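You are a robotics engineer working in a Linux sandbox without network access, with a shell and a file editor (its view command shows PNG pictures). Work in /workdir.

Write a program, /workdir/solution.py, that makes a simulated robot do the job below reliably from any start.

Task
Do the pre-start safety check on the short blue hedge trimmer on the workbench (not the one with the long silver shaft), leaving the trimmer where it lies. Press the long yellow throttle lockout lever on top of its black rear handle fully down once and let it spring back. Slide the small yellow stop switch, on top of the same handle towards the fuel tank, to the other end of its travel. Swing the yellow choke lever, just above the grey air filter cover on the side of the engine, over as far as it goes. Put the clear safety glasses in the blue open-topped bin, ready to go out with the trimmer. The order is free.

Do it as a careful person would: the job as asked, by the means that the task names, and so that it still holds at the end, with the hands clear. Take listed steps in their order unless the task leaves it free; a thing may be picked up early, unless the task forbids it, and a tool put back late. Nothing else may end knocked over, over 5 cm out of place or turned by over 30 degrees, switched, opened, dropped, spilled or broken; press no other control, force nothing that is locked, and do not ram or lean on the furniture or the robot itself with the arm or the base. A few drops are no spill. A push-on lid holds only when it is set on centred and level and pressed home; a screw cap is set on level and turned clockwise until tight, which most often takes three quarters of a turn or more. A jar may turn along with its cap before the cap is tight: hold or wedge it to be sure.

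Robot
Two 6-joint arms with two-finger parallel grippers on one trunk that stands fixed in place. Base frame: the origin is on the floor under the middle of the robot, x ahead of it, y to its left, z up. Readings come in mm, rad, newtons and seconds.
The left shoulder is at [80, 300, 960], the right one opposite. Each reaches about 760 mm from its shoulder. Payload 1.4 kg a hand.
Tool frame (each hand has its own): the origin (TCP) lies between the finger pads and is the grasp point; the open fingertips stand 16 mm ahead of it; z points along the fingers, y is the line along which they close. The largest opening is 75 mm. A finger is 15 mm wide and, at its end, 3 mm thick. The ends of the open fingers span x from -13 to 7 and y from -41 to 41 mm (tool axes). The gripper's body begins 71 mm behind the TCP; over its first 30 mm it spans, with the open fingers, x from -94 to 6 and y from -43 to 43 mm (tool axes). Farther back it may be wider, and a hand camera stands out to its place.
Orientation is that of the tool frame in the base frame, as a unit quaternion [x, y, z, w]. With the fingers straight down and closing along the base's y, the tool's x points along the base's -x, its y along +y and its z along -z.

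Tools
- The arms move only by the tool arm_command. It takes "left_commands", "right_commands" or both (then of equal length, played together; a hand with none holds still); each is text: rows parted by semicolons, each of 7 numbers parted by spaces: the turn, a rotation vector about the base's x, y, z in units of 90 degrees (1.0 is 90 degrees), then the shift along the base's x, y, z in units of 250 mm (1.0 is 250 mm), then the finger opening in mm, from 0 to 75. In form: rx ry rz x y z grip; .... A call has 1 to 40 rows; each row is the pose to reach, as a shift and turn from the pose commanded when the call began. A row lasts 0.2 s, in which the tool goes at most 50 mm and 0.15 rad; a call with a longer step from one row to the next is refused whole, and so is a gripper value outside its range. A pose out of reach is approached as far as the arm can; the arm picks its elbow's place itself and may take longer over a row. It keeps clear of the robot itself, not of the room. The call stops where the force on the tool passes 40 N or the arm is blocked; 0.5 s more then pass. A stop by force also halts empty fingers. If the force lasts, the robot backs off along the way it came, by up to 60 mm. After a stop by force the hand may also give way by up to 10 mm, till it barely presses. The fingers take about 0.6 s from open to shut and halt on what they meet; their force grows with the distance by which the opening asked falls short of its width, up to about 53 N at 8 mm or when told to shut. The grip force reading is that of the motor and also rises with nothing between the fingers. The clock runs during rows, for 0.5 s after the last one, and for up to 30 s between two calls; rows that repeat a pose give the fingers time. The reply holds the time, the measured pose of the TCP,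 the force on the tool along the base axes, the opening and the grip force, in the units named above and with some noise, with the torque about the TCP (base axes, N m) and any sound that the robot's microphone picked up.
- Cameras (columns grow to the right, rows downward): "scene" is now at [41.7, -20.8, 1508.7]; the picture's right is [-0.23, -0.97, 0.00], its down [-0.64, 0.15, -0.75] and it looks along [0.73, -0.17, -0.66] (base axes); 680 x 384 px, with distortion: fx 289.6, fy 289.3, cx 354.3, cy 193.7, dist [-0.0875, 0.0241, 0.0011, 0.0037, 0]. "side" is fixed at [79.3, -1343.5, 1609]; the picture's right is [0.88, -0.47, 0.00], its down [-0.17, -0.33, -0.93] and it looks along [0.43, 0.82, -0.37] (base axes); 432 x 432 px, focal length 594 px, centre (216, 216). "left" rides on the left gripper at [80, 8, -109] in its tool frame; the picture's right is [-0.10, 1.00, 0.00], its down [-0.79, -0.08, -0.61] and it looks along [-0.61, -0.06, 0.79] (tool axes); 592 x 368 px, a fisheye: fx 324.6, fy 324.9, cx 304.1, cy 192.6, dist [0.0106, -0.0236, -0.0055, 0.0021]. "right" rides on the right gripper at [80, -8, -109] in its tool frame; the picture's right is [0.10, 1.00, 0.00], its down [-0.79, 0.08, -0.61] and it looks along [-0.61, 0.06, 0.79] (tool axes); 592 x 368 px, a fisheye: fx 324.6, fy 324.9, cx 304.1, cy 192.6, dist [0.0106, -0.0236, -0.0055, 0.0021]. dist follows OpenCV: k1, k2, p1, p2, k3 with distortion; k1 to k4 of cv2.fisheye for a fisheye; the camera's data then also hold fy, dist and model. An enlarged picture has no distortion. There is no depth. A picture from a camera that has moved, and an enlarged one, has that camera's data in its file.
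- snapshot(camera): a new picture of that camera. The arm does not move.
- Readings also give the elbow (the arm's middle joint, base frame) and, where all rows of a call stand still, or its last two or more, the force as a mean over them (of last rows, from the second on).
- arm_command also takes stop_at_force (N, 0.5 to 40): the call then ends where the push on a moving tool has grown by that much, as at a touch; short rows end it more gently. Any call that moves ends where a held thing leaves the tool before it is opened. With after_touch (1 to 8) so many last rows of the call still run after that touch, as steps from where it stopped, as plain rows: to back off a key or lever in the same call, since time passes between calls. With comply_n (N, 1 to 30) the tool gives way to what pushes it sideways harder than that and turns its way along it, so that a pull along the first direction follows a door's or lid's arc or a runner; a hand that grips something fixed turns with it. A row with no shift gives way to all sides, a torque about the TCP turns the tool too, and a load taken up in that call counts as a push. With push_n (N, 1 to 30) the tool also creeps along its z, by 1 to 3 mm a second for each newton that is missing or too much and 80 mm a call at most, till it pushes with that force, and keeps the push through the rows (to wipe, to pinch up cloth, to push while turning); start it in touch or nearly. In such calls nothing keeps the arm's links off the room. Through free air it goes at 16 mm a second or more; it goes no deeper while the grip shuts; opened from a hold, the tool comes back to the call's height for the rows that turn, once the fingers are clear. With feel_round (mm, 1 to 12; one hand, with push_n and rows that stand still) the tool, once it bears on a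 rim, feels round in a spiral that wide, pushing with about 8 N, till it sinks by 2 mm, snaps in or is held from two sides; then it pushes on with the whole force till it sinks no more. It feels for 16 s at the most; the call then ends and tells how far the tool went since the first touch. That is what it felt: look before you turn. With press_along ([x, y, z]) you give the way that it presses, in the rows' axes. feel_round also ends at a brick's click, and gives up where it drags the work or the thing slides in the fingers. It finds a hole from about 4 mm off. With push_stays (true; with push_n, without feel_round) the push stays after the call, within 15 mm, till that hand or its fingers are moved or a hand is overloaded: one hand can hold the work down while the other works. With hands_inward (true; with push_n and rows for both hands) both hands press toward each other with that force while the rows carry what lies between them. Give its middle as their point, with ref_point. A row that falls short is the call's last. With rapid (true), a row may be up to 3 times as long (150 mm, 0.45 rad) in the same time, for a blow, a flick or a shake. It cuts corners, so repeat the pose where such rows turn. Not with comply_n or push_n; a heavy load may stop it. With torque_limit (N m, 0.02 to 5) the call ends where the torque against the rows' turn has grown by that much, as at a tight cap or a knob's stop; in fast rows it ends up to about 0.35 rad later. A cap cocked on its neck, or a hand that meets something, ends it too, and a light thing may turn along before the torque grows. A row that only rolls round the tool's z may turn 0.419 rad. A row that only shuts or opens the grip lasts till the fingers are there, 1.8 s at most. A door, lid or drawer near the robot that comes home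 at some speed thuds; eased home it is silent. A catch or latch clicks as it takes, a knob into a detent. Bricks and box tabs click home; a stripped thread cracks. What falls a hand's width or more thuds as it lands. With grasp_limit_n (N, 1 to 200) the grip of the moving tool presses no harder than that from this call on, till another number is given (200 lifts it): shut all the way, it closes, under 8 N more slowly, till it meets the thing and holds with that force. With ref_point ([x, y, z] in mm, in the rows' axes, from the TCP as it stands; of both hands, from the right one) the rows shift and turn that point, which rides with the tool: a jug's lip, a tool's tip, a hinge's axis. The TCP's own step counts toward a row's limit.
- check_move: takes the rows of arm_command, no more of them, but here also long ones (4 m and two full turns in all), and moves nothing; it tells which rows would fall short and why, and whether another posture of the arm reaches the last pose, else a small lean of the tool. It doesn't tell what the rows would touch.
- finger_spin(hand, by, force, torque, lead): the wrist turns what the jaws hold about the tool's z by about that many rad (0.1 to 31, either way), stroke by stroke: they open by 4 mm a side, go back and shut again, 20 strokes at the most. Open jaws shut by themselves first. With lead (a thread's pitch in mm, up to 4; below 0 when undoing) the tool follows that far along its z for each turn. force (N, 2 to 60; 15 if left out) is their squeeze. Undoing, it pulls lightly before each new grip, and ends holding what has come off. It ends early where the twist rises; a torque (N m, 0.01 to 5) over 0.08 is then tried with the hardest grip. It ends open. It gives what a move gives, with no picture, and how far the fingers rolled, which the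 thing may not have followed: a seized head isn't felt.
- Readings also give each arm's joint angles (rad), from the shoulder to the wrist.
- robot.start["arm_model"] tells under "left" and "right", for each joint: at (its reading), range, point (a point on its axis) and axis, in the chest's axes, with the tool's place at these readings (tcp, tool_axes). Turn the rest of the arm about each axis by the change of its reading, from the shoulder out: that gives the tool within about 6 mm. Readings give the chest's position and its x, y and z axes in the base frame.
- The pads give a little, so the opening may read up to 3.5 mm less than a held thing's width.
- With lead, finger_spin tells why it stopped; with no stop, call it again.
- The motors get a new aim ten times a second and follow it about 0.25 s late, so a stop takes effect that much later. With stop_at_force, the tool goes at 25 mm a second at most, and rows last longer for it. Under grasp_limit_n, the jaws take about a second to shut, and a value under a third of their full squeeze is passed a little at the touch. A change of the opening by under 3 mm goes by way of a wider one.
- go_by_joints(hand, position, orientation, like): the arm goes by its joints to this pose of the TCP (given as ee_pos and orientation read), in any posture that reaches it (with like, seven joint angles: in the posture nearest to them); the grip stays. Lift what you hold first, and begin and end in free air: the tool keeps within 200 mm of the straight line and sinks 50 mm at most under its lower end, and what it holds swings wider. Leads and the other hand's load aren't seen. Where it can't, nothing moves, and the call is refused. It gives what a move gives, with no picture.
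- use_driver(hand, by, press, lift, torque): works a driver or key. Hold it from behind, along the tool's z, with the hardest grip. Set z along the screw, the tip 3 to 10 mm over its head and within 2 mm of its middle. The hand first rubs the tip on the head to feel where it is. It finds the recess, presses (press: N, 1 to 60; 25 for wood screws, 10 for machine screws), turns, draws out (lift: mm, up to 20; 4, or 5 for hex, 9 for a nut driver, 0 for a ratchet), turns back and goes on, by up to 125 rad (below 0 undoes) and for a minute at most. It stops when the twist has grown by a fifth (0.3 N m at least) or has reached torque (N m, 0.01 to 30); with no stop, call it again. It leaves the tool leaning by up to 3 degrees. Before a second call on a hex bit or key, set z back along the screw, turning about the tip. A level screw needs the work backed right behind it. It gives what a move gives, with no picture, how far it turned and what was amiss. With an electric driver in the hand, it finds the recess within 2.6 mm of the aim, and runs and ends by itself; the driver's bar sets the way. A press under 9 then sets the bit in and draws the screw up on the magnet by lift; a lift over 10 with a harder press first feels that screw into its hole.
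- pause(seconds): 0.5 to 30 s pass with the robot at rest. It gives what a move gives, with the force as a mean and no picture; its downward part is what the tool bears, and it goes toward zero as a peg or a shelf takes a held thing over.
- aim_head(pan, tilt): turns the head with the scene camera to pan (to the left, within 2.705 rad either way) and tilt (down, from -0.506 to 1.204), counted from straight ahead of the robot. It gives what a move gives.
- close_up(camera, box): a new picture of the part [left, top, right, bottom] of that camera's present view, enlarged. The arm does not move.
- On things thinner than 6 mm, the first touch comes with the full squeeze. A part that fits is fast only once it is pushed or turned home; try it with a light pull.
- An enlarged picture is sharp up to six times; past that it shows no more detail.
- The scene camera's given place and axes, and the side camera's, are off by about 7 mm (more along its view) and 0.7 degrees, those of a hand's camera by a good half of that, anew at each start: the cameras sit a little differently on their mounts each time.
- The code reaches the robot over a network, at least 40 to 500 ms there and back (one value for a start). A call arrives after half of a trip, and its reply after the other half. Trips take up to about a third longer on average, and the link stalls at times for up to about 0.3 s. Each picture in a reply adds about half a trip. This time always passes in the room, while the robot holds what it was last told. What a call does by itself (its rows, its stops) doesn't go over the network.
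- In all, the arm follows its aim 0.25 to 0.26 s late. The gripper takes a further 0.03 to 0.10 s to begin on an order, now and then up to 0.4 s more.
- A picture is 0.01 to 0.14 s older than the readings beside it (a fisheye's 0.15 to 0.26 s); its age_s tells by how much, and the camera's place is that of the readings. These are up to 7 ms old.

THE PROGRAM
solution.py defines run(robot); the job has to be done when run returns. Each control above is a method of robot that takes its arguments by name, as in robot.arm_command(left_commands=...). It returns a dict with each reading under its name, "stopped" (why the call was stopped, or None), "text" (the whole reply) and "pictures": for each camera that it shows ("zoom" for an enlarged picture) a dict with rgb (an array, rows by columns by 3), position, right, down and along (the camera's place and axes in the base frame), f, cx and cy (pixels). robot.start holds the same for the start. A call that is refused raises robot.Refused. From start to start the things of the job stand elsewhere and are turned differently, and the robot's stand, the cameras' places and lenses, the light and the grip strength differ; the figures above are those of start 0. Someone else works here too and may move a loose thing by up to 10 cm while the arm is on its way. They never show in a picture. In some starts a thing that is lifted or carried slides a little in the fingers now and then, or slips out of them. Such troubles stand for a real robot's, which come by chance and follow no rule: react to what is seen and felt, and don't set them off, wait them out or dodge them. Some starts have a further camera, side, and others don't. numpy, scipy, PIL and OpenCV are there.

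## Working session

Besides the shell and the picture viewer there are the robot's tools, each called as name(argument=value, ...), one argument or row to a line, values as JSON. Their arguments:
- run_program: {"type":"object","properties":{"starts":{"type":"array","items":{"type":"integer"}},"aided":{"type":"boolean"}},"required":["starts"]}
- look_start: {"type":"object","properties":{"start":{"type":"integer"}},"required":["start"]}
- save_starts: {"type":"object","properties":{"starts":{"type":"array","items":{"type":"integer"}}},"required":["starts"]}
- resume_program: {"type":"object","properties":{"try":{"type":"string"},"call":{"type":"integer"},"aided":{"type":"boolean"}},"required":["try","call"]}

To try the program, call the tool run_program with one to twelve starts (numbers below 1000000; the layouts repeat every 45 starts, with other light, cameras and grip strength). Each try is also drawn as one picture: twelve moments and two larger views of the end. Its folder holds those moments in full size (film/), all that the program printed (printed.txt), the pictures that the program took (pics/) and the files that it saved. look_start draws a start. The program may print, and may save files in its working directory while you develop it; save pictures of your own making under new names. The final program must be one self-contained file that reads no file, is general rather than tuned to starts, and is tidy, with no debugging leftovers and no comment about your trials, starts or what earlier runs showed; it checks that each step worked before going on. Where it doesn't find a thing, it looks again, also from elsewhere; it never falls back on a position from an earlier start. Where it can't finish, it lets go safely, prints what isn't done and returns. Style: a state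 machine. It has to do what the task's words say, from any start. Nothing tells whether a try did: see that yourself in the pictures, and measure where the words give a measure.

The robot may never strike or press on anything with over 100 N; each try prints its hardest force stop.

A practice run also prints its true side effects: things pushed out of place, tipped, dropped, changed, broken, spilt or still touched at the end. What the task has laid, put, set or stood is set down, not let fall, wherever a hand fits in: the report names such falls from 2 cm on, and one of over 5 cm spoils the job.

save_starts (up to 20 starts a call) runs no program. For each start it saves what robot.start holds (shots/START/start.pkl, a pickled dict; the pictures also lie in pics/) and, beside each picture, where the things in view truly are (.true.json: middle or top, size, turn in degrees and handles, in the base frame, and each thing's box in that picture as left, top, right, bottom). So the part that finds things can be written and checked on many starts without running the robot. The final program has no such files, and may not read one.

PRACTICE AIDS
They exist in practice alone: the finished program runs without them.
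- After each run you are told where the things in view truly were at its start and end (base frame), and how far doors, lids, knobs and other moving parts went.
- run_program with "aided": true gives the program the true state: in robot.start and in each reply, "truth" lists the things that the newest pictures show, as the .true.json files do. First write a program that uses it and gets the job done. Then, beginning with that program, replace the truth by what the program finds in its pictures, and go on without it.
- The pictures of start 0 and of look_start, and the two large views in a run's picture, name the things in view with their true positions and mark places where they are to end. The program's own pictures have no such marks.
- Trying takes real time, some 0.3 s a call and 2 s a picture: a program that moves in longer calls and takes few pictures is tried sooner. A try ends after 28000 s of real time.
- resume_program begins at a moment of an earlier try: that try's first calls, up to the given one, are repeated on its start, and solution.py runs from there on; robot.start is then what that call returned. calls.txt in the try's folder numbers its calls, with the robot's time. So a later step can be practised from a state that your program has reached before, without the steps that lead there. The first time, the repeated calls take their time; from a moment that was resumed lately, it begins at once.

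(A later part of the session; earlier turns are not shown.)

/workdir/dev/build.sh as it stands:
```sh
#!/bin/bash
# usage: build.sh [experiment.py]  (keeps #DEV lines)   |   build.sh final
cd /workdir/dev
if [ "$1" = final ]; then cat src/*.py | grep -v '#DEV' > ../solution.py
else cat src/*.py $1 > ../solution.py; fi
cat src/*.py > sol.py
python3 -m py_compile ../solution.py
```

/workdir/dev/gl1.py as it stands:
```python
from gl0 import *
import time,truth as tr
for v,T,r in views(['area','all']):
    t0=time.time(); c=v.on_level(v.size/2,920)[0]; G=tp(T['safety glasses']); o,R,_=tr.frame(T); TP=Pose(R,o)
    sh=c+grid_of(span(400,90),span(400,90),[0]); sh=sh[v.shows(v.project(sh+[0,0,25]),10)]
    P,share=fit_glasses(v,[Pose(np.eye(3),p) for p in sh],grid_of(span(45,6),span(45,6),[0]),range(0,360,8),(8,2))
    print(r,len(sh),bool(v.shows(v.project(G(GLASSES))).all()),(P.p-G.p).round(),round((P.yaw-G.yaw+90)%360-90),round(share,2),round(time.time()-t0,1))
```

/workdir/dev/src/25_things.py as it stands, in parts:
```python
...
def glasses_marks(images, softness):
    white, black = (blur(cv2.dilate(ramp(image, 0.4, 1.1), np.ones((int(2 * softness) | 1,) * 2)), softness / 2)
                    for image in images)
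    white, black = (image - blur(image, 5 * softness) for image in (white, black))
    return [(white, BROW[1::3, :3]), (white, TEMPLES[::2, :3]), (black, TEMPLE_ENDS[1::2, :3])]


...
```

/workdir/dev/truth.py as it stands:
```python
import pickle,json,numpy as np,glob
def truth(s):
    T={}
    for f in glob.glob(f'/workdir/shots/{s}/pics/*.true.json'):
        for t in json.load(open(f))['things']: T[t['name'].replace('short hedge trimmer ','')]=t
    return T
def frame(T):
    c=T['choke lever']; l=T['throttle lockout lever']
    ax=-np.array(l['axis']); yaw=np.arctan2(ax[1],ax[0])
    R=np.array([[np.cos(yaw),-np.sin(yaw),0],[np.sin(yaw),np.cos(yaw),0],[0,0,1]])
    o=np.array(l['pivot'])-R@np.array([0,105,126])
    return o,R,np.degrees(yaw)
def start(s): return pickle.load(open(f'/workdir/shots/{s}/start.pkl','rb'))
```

View /workdir/dev/v.png

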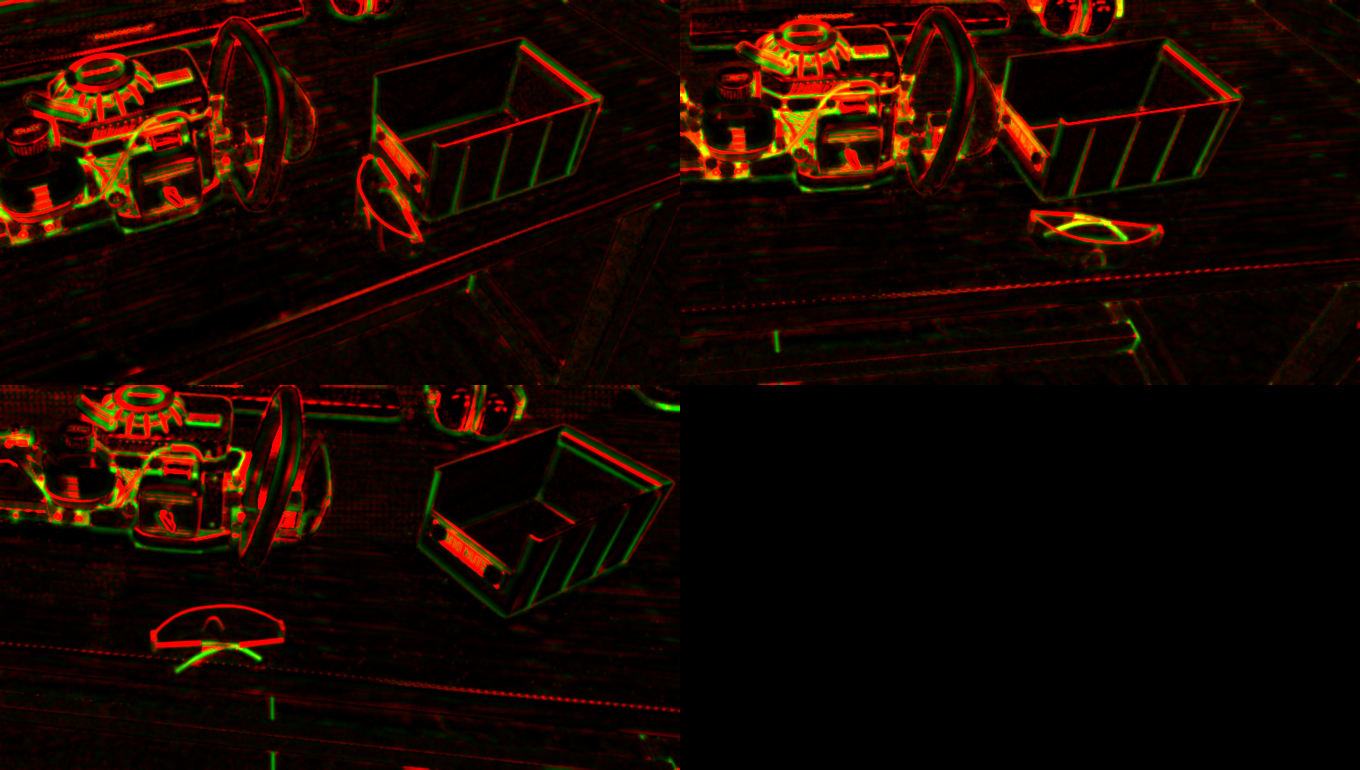

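```bash
cd /workdir/dev && sed -i 's/ramp(image, 0.4, 1.1)/ramp(image, 1, 3.5)/' src/25_things.py && ./build.sh && python3 gl1.py | grep True; cat e8.py e9.py; for r in 013 014 015 016 017 018 019; do for d in ../runs/${r}_start*; do echo "== $d"; sed -n '/^def run/,$p' $d/solution.py | grep -n -i "62\|42" | head -8; done; done
```

```text
012_start12 61 True [ 3.  4. -2.] 0 0.77 1.9
012_start31 66 True [ -1. -10.   2.] 0 0.85 2.1
012_start36 64 True [5. 3. 5.] -1 0.95 1.9
012_start15 62 True [323.  40.  -1.] -53 0.48 1.8

def run(robot):
    a=Arm(robot,'left')
    a.move(a.pose.shifted([-40,0,25]))
    def step(d,rows=1,hold=0):
        p0=a.pose; d=vec(*d)
        a.play([p0.shifted(d*(i+1)/rows) for i in range(rows)]+[p0.shifted(d)]*hold)
        p1=a.pose; a.read(robot.pause(seconds=1.0)); p2=a.pose
        print(d,hold,(p1(TIP)-p0(TIP)).round(1),(p2(TIP)-p1(TIP)).round(1),np.degrees(rotvec_of(p2.R@p0.R.T)).round(1))
    for d in (-10,-3,-3,-1.5,-1.5,3,3,3,3,1.5,-3,-3,-3,-3): step((0,0,d))
    for d in (10,3,1.5,1.5,-3,-3,-3,-3,-3,3,3,3): step((0,d,0))
    for d in (10,3,1.5,-3,-3,-3,-3): step((d,0,0))

def run(robot):
    rng=np.random.default_rng(0)
    for side in ('left','right'):
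        a=Arm(robot,side); a.move(Pose(a.pose.R,np.r_[a.pose.p[:2]-[15,0],1010])); az=a.posture_at(a.pose)[0]
        s=1 if side=='left' else -1
        a.play(a.path((az,*FOLDED),(s*70,*FOLDED)))
        for post in ((s*80,30,100,-20,20,0),(s*80,0,125,20,-10,60)):
            a.play(a.path(post)); qc=np.array(post,float); cmd=a.forward(qc)[0]; lag=[]; sg=[]
            for i in range(10):
                sign=rng.permutation([1,1,1,-1,-1,-1]) if i%2==0 else -sg[-1]
                d=sign*vec(2,2,2.5,4,4,4); qc=qc+d; new=a.forward(qc)[0]
                rv=rotvec_of(new.R@cmd.R.T); sh=new.p-cmd.p
                a.play([Pose(rotation(rv*k)@a.pose.R,a.pose.p+sh*k) for k in (1/3,2/3,1)]); cmd=new
                lag.append(qc-a.posture_at(a.pose)); sg.append(sign)
            lag=np.array(lag); sg=np.array(sg)
            b=[np.polyfit(sg[:,j],lag[:,j],1) for j in range(6)]
            print(side,post,'half band',np.round([x[0] for x in b],2),'sd',np.round([np.std(lag[:,j]-np.polyval(b[j],sg[:,j])) for j in range(6)],2))
        a.play(a.path((s*70,*FOLDED)))
== ../runs/013_start2
12:    J.bring(a,at_tip(R,vec(3,94,142.5)),vec(2,2,1.2))
== ../runs/014_start2
3:    J.size_up(a,vec(0,80,110),62)
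12:    print('up'); a.move(a.pose,grip=62,hold=2); J.track(a,vec(0,145,130))
15:    J.travel(a,a.posture_at(J.near@at_tip(R,vec(-60,72,160))),42); J.track(a,vec(0,80,130),15)
== ../runs/015_start2
7:    J.size_up(a,vec(0,80,110),62)
16:    print('up'); a.move(a.pose,grip=62,hold=2); J.track(a,vec(0,145,130))
19:    J.travel(a,a.posture_at(J.near@at_tip(R,vec(-60,72,160))),42); J.track(a,vec(0,80,130),15)
== ../runs/016_start2
7:    J.size_up(a,vec(0,80,110),62)
10:    J.travel(a,a.posture_at(J.near@at_tip(R,vec(-60,72,160))),42); J.track(a,vec(0,80,130),15)
== ../runs/017_start2
7:    J.size_up(a,vec(0,80,110),62)
10:    J.travel(a,a.posture_at(J.near@at_tip(R,vec(-60,72,160))),42); J.track(a,vec(0,80,130),15)
== ../runs/018_start2
== ../runs/019_start2
== ../runs/019_start5
```

```bash
cd /workdir/dev && cat ../runs/013_start2/printed.txt | cut -c1-170 | head -60; cat reach3.py; tail -25 ../runs/023_start2/printed.txt | cut -c1-170
```

```text
shift left [-2.8  3.5  4.2]
snapshot keys ['stopped', 'text', 'taken', 'truth', 'pictures']
   look 0: w=100/108 screws=8 jump=[15.   7.8 -2.3] rot=[ 0.9  0.1 -3.3] tip=[-180.4   94.3  203.2] h=-4 dip=39 gap=0.0 F=[-5. -0. -5.] {'lockout': -0.0, 'stop': -0.0, 'c
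   look 1: w=51/60 screws=2 jump=[-0.   8.5  0.3] rot=[ 0.4 -0.7  0.2] tip=[-51.8 131.7 173.6] h=-0 dip=21 gap=0.0 F=[-8. -2. -3.] {'lockout': -0.0, 'stop': -0.0, 'choke'
   look 2: w=48/58 screws=3 jump=[-0.3  1.   0.9] rot=[0.4 0.3 0.3] tip=[  2.4 143.  139.4] h=-1 dip=20 gap=0.0 F=[5. 0. 2.] {'lockout': -0.0, 'stop': -0.0, 'choke': 0.0}
   look 3: w=48/58 screws=3 jump=[0.1 0.4 0.1] rot=[0.1 0.  0. ] tip=[  2.4 145.3 139.5] h=-0 dip=20 gap=0.0 F=[-8. -0. -3.] {'lockout': -0.0, 'stop': -0.0, 'choke': 0.0}
press
   look 4: w=38/48 screws=3 jump=[-0.3  0.2 -0.1] rot=[0.  0.1 0.2] tip=[  2.8 145.  139.6] h=-0 dip=20 gap=0.0 F=[-3.  1. -0.] {'lockout': -0.0, 'stop': -0.0, 'choke': 0
   look 5: w=39/50 screws=3 jump=[-0.6 -0.1 -0. ] rot=[-0.  -0.   0.1] tip=[  4.3 145.  140.1] h=-0 dip=19 gap=0.0 F=[ 0. -1.  2.] {'lockout': -0.0, 'stop': -0.0, 'choke'
   look 6: w=39/43 screws=3 jump=[ 0.  -0.4 -0.2] rot=[-0.1 -0.2  0. ] tip=[  3.7 145.6 134.6] h=-0 dip=20 gap=0.0 F=[-7. -1. -0.] {'lockout': -0.0, 'stop': -0.0, 'choke'
   look 7: w=40/44 screws=3 jump=[-0.2 -0.2  0.2] rot=[ 0.1 -0.   0. ] tip=[  4.9 144.8 134.2] h=-0 dip=19 gap=0.0 F=[ 5. -0.  4.] {'lockout': -0.0, 'stop': -0.0, 'choke'
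   look 8: w=39/42 screws=3 jump=[-0.1 -0.1 -0.3] rot=[0.  0.  0.1] tip=[  6.  145.4 133.5] h=-0 dip=19 gap=0.0 F=[-1. -0.  1.] {'lockout': -0.0, 'stop': -0.0, 'choke': 0
   look 9: w=38/42 screws=3 jump=[ 0.6 -0.3 -0.1] rot=[ 0.   0.  -0.2] tip=[  6.2 145.5 133.4] h=-0 dip=18 gap=0.0 F=[2. 1. 3.] {'lockout': -0.0, 'stop': -0.0, 'choke': 0
   look 10: w=38/42 screws=3 jump=[ 0.  -0.1 -0. ] rot=[-0.  0.  0.] tip=[  7.7 145.7 132.9] h=-0 dip=18 gap=0.0 F=[ 2. -1.  2.] {'lockout': -0.0, 'stop': -0.0, 'choke': 
   look 11: w=40/42 screws=3 jump=[-0.2 -0.4 -0. ] rot=[ 0.  -0.1  0. ] tip=[  8.7 145.8 132.3] h=-0 dip=17 gap=0.0 F=[-1. -0.  3.] {'lockout': -0.0, 'stop': -0.0, 'choke
up
   look 12: w=56/60 screws=3 jump=[-0.5 -0.3  0.2] rot=[-0.2  0.1 -0.1] tip=[  4.1 145.5 155.2] h=-0 dip=20 gap=0.0 F=[-6.  1. -3.] {'lockout': -0.0, 'stop': -0.0, 'choke
   look 13: w=49/49 screws=3 jump=[ 1.8 -1.4  1.6] rot=[-0.1 -0.2 -0.3] tip=[  0.5  96.1 146.3] h=0 dip=20 gap=0.0 F=[ 6. -0.  1.] {'lockout': -0.0, 'stop': -0.0, 'choke'
   look 14: w=46/52 screws=2 jump=[0.3 0.4 0.3] rot=[-0.2 -0.7 -0.1] tip=[  1.5  94.2 149.9] h=0 dip=21 gap=0.0 F=[-1.  1. -2.] {'lockout': -0.0, 'stop': -0.0, 'choke': 0
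   look 15: w=41/42 screws=2 jump=[ 0.1  0.  -0.5] rot=[ 0.3  0.6 -0. ] tip=[  3.1  92.8 143.6] h=-0 dip=19 gap=0.0 F=[0. 1. 2.] {'lockout': -0.0, 'stop': -0.0, 'choke': 
slide
   look 16: w=39/38 screws=2 jump=[ 0.1 -0.4  0.1] rot=[ 0.   0.3 -0.1] tip=[  3.   92.  143.7] h=-0 dip=19 gap=0.0 F=[6. 0. 2.] {'lockout': -0.0, 'stop': -0.0, 'choke': 
   look 17: w=40/44 screws=2 jump=[ 0.4 -0.3 -0.1] rot=[-0.   0.2 -0. ] tip=[  2.4  89.1 144. ] h=-0 dip=19 gap=0.0 F=[2. 1. 1.] {'lockout': -0.0, 'stop': -0.0, 'choke': 
   look 18: w=41/42 screws=2 jump=[ 0.  -0.   0.2] rot=[-0.   0.1 -0.1] tip=[  2.5  87.7 143.9] h=0 dip=19 gap=0.0 F=[ 0.  1. -0.] {'lockout': -0.0, 'stop': 0.1, 'choke':
   look 19: w=40/42 screws=2 jump=[-0.  -0.5  0.2] rot=[-0.   0.1 -0.1] tip=[  2.5  88.  143.7] h=1 dip=19 gap=0.0 F=[-5.  2. -4.] {'lockout': -0.0, 'stop': 0.1, 'choke':
   look 20: w=41/42 screws=2 jump=[ 0.  -0.5 -0.5] rot=[-0.1 -0.  -0. ] tip=[  2.2  88.2 144.3] h=1 dip=19 gap=0.0 F=[-3.  1. -3.] {'lockout': -0.0, 'stop': 0.1, 'choke':
   look 21: w=41/44 screws=2 jump=[0.1 0.1 0.2] rot=[-0.  0. -0.] tip=[  1.6  87.8 144.2] h=2 dip=19 gap=0.0 F=[-6.  2. -4.] {'lockout': -0.0, 'stop': 0.2, 'choke': 0.0}
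   look 22: w=41/44 screws=2 jump=[ 0.1 -0.4 -0.1] rot=[-0. -0. -0.] tip=[  1.4  88.  144.8] h=2 dip=19 gap=0.0 F=[-6.  3. -4.] {'lockout': -0.0, 'stop': 0.2, 'choke': 0.
   look 23: w=42/46 screws=2 jump=[-0.2 -0.3 -0. ] rot=[-0.   0.  -0.1] tip=[  1.3  87.9 144.9] h=3 dip=19 gap=0.0 F=[-2.  3. -0.] {'lockout': -0.0, 'stop': 0.4, 'choke':
   look 24: w=42/46 screws=2 jump=[ 0.2 -0.   0.1] rot=[-0.   0.1  0. ] tip=[  0.8  87.6 145. ] h=3 dip=19 gap=0.0 F=[-2.  3. -2.] {'lockout': -0.0, 'stop': 0.4, 'choke':
   look 25: w=50/52 screws=3 jump=[-0.4 -0.2 -0.8] rot=[ 0.1 -0.4  0.2] tip=[-53.6  86.  171.8] h=0 dip=19 gap=0.0 F=[ 6. -1.  2.] {'lockout': -0.0, 'stop': 0.3, 'choke':
   look 26: w=104/118 screws=9 jump=[ 2.9 -4.3  3.2] rot=[-0.8  0.6  0. ] tip=[-227.7  -36.8  205.8] h=-22 dip=40 gap=40.1 F=[-5.  2. -5.] {'lockout': -0.0, 'stop': 0.3, 
   look 27: w=48/70 screws=3 jump=[-0.5  1.5 -0.4] rot=[ 0.1 -2.4 -0.1] tip=[-116.5 -126.9  179.1] h=-5 dip=21 gap=40.1 F=[0. 0. 3.] {'lockout': -0.0, 'stop': 0.3, 'choke
   look 28: w=18/39 screws=2 jump=[-1.   3.2  1.1] rot=[-1.4  0.  -1.1] tip=[ -82.3 -132.6  144.8] h=-3 dip=20 gap=40.1 F=[-5.  2. -3.] {'lockout': -0.0, 'stop': 0.2, 'ch
Traceback (most recent call last):
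  File "solution.py", line 729, in run
    J.bring(a,at_tip(R,vec(-84,-129,146)),vec(3,1.5,2))
    ~~~~~~~^^^^^^^^^^^^^^^^^^^^^^^^^^^^^^^^^^^^^^^^^^^^
  File "solution.py", line 676, in bring
    view = self.track(arm, goal(TIP))
  File "solution.py", line 661, in track
    raise Trouble("the trimmer was not recognised from the hand")
<run_path>.Trouble: the trimmer was not recognised from the hand
from sol import *
import truth as tr
class Rb: pass
up=vec(0,.326,.946)
for s in range(24,45):
    T=tr.truth(s); st=tr.start(s); r=Rb(); r.start=st
    o,R,yaw=tr.frame(T); P=Pose(R,o); out=[]
    Rl=tool_axes(0,0,71); c=vec(3,151,133.3)-21.5*up
    G={'lever':Pose(Rl,c-Rl@[0,0,16]),'switch':at_tip(tool_axes(0,12,15),vec(3,71.5,139)),'choke':at_tip(tool_axes(3,15),vec(-68,-112,146))}
    for n,g in G.items():
        x=[]
        for side in('left','right'):
            a=Arm(r,side); q=a.posture_at(P@g); q2=a.posture_at(P@g.shifted([-70,0,20]))
            x.append(f"{side[0]}{q[2]:3.0f}/{q[3]:3.0f}/{q[4]:3.0f}{' ' if a.reaches(P@g) and a.reaches(P@g.shifted([-70,0,20])) else '!'}" if np.isfinite(q[2]) else ' '*13)
        out.append(' '.join(x))
    print(s,o[:2].round(),T.get('stop switch',{}).get('now'),T['choke lever']['now'],'|'.join(out))
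[6.7, -5.7, 1.8] [-0.01, 0.05, 0.07]
 L0 w=31/35 s0 j=1.6/0.2 tip=[ -63.6 -108.   142.9] h=-5 dip=15 gap=74.8 -0.0 -0.0 3.3
[4.7, -6.0, 0.7] [0.03, 0.07, 0.04]
 L1 w=30/32 s0 j=0.9/0.1 tip=[ -66.7 -106.9  141.9] h=-8 dip=15 gap=74.8 -0.0 -0.0 7.8
[4.3, -5.6, -0.1] [0.0, 0.03, -0.01]
 L2 w=31/32 s0 j=0.3/0.2 tip=[ -69.8 -106.   142.1] h=-8 dip=15 gap=74.8 -0.0 -0.0 12.4
[3.7, -5.9, 1.0] [0.0, 0.07, -0.01]
 L3 w=36/40 s1 j=0.8/0.4 tip=[ -73.3 -103.9  142.4] h=-8 dip=16 gap=74.8 -0.0 -0.0 17.6
[7.0, -7.1, 2.2] [0.0, 0.12, -0.02]
 L4 w=39/42 s1 j=0.2/0.1 tip=[ -76.7 -101.3  143. ] h=-8 dip=16 gap=74.8 -0.0 -0.0 25.6
[2.7, -7.0, 2.0] [-0.05, 0.04, -0.08]
 L5 w=40/45 s1 j=0.4/0.1 tip=[-79.2 -98.9 143.1] h=-8 dip=16 gap=74.8 -0.0 -0.0 32.4
[2.7, -5.1, 0.8] [-0.03, 0.05, -0.11]
 L6 w=48/54 s2 j=0.9/0.6 tip=[-81.9 -96.5 142.6] h=-8 dip=15 gap=74.8 -0.0 -0.0 36.5
[4.5, -6.2, 2.1] [-0.07, 0.06, -0.07]
 L7 w=54/61 s3 j=0.7/0.1 tip=[-84.2 -91.6 144.6] h=-7 dip=15 gap=74.8 -0.0 -0.0 45.0
[2.4, -5.6, 1.1] [-0.05, 0.06, -0.16]
 L8 w=60/66 s4 j=0.4/0.4 tip=[-87.  -88.5 144. ] h=-8 dip=15 gap=74.8 -0.0 -0.0 45.0
[5.5, -2.5, 2.0] [-0.06, 0.06, -0.04]
 L9 w=65/73 s4 j=3.2/0.5 tip=[-84.1 -65.1 141. ] h=-4 dip=16 gap=74.8 -0.0 -0.0 45.0
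```

```bash
cd /workdir/dev && sed -n '/^def run/,$p' ../runs/015_start2/solution.py; sed -n '/^def run/,$p' ../runs/017_start2/solution.py | sed -n 1,20p; cat ../runs/015_start2/printed.txt | grep -v "err" | cut -c1-130 | head -22
```

```text
def run(robot):
    J,a=setup(robot); tr=J.track
    def soft(*x,**k):
        try: return tr(*x,**k)
        except Trouble: print('   LOST')
    J.track=soft
    J.size_up(a,vec(0,80,110),62)
    R=tool_axes(0,0,71); tol=vec(2,2,2); up=vec(0,.326,.946); c=vec(3,151,133.3)-21.5*up
    G=lambda p:Pose(R,p-R@[0,0,16])
    J.travel(a,a.posture_at(J.near@G(c+[-70,0,0]))); J.track(a,vec(0,120,130),15)
    J.bring(a,G(c+[-30,0,0]),tol)
    J.bring(a,G(c),tol,step=8)
    print('press')
    for n in (6,10,16,25):
        a.move(a.pose,grip=0,hold=3,grasp_limit_n=n); print(n,a.reply['left_gripper_force']); J.track(a,vec(0,145,130),moving='lever')
    print('up'); a.move(a.pose,grip=62,hold=2); J.track(a,vec(0,145,130))
    a.move(J.near@G(c+[-70,0,0]),step=15)
    R=tool_axes(0,8,-15)
    J.travel(a,a.posture_at(J.near@at_tip(R,vec(-60,72,160))),42); J.track(a,vec(0,80,130),15)
    J.bring(a,at_tip(R,vec(3,72,152)),tol)
    J.bring(a,at_tip(R,vec(3,71.5,139.5)),vec(2,2,1.2))
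    print('slide')
    for n in (6,10,16,25):
        a.move(a.pose,grip=0,hold=3,grasp_limit_n=n); print(n,a.reply['left_gripper_force']); J.track(a,vec(0,80,145),moving='switch')
    J.states['switch']=1
    a.move(a.pose,grip=36,hold=2); a.move(J.near@at_tip(R,vec(-60,72,165)),step=10); J.track(a,vec(0,80,145),moving='switch')
    J.size_up(a,vec(-60,-100,120),40)
    R=tool_axes(-5,20)
    J.travel(a,a.posture_at(J.near@at_tip(R,vec(-120,-126,170)))); J.track(a,vec(-65,-130,145),15)
    J.bring(a,at_tip(R,vec(-84,-129,146)),vec(3,1.5,2))
    J.bring(a,at_tip(R,vec(-64,-130.5,143.5)),vec(1.5,1.5,1.5),step=6)
    print('pinch'); a.move(a.pose,grip=0,hold=3,grasp_limit_n=25); J.track(a,vec(-65,-130,145),moving='choke')
    for i in range(7):
        a.move(a.pose.turned(turn('z',-8),J.near(CHOKE_PIVOT)),step=8); J.track(a,vec(-65,-130,145),moving='choke')
    a.move(a.pose,grip=37,hold=2); J.track(a,vec(-65,-130,145),moving='choke')
    a.move(a.pose.shifted(a.pose.R@[0,0,-50]),step=10); J.track(a,vec(-65,-130,145),moving='choke')
def run(robot):
    J,a=setup(robot); tr=J.track
    def soft(*x,**k):
        try: return tr(*x,**k)
        except Trouble: print('   LOST')
    J.track=soft
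    J.size_up(a,vec(0,80,110),62)
    tol=vec(2,2,2)
    R=tool_axes(0,12,15)
    J.travel(a,a.posture_at(J.near@at_tip(R,vec(-60,72,160))),42); J.track(a,vec(0,80,130),15)
    J.bring(a,at_tip(R,vec(3,72,152)),tol)
    J.bring(a,at_tip(R,vec(3,71.5,139)),vec(2,2,1.5))
    print('slide')
    for n in (6,10,16,25):
        a.move(a.pose,grip=0,hold=3,grasp_limit_n=n); print(n,a.reply['left_gripper_force']); J.track(a,vec(0,80,145),moving='switch')
    J.states['switch']=1
    a.move(a.pose,grip=36,hold=2); a.move(J.near@at_tip(R,vec(-60,72,165)),step=10); J.track(a,vec(0,80,145),moving='switch')
    J.size_up(a,vec(-60,-100,120),40)
    R=tool_axes(-5,20)
    J.travel(a,a.posture_at(J.near@at_tip(R,vec(-120,-126,170)))); J.track(a,vec(-65,-130,145),15)
shift left [-2.6  3.   4.1]
   look 0: w=98/105 screws=8 jump=[14.8  7.2 -2.8] rot=[ 0.9  0.1 -3.2] tip=[-180.2   95.2  204.3] h=-3 dip=39 gap=62.0 F=[-5.  1.
   look 1: w=49/56 screws=3 jump=[1.  6.  3.9] rot=[1.8 0.3 0.7] tip=[-67.1 139.5 111.7] h=-1 dip=-0 gap=62.0 F=[ 1. -0. -0.] {'lo
   look 2: w=42/41 screws=4 jump=[-0.1  1.8 -0.9] rot=[-0.4 -0.6  0.4] tip=[-26.6 148.4 110.7] h=-0 dip=1 gap=62.0 F=[ 0.  0. -1.]
   look 3: w=33/34 screws=4 jump=[ 0.2  1.3 -0.3] rot=[-0.4 -0.4 -0.4] tip=[  3.2 148.6 111. ] h=0 dip=1 gap=62.0 F=[-4. -1.  1.] 
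press
6 6.6
   look 4: w=27/23 screws=4 jump=[ 0.2 -0.2  0. ] rot=[-0.3 -0.2 -0.3] tip=[  3.8 149.8 108.6] h=1 dip=1 gap=35.5 F=[-3.  0.  1.] 
10 6.1
   look 5: w=26/22 screws=4 jump=[-0. -0. -0.] rot=[-0. -0.  0.] tip=[  3.8 149.8 108.6] h=1 dip=1 gap=35.5 F=[-2.  0.  1.] {'lock
16 16.6
   look 6: w=26/22 screws=4 jump=[ 0.1 -0.4  0.1] rot=[ 0.   0.1 -0. ] tip=[  3.7 149.8 108.5] h=1 dip=1 gap=35.4 F=[-2. -1. -0.] 
25 22.8
   look 7: w=26/23 screws=4 jump=[ 0.   0.3 -0. ] rot=[0. 0. 0.] tip=[  3.7 149.9 108.5] h=1 dip=1 gap=35.3 F=[-2. -1.  0.] {'lock
up
   look 8: w=32/33 screws=4 jump=[-0.1 -0.   0. ] rot=[-0.  0. -0.] tip=[  3.9 149.6 110.5] h=1 dip=0 gap=62.0 F=[-2.  0.  1.] {'l
   look 9: w=46/54 screws=3 jump=[ 1.2 -3.6  0.3] rot=[0.4 0.4 0.6] tip=[-65.1  76.2 171.3] h=0 dip=7 gap=42.0 F=[1. 1. 3.] {'lock
   look 10: w=34/37 screws=1 jump=[0.4 2.9 0.6] rot=[ 0.   0.4 -0. ] tip=[  2.6  68.8 152.1] h=0 dip=7 gap=42.0 F=[-6.  1. -3.] {'
   look 11: w=33/36 screws=1 jump=[-0.1  0.4 -0.3] rot=[-0.  -0.  -0.1] tip=[  3.5  70.7 151.7] h=-0 dip=8 gap=42.0 F=[-7.  1. -2.
   look 12: w=26/29 screws=0 jump=[-0.1 -0.8 -0.5] rot=[0.1 0.1 0.1] tip=[  4.5  73.4 145.3] h=-0 dip=7 gap=42.0 F=[-4.  1.  2.] {
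   look 13: w=28/30 screws=0 jump=[ 0.3 -3.3  0.5] rot=[ 0.8  0.3 -0.5] tip=[  3.8  76.  143.9] h=1 dip=7 gap=42.0 F=[-1.  0.  3.]
   look 14: w=28/31 screws=0 jump=[-0.2 -1.  -0.1] rot=[ 0.1  0.1 -0. ] tip=[  4.4  73.2 144.3] h=0 dip=7 gap=42.0 F=[5. 1. 5.] {'
```

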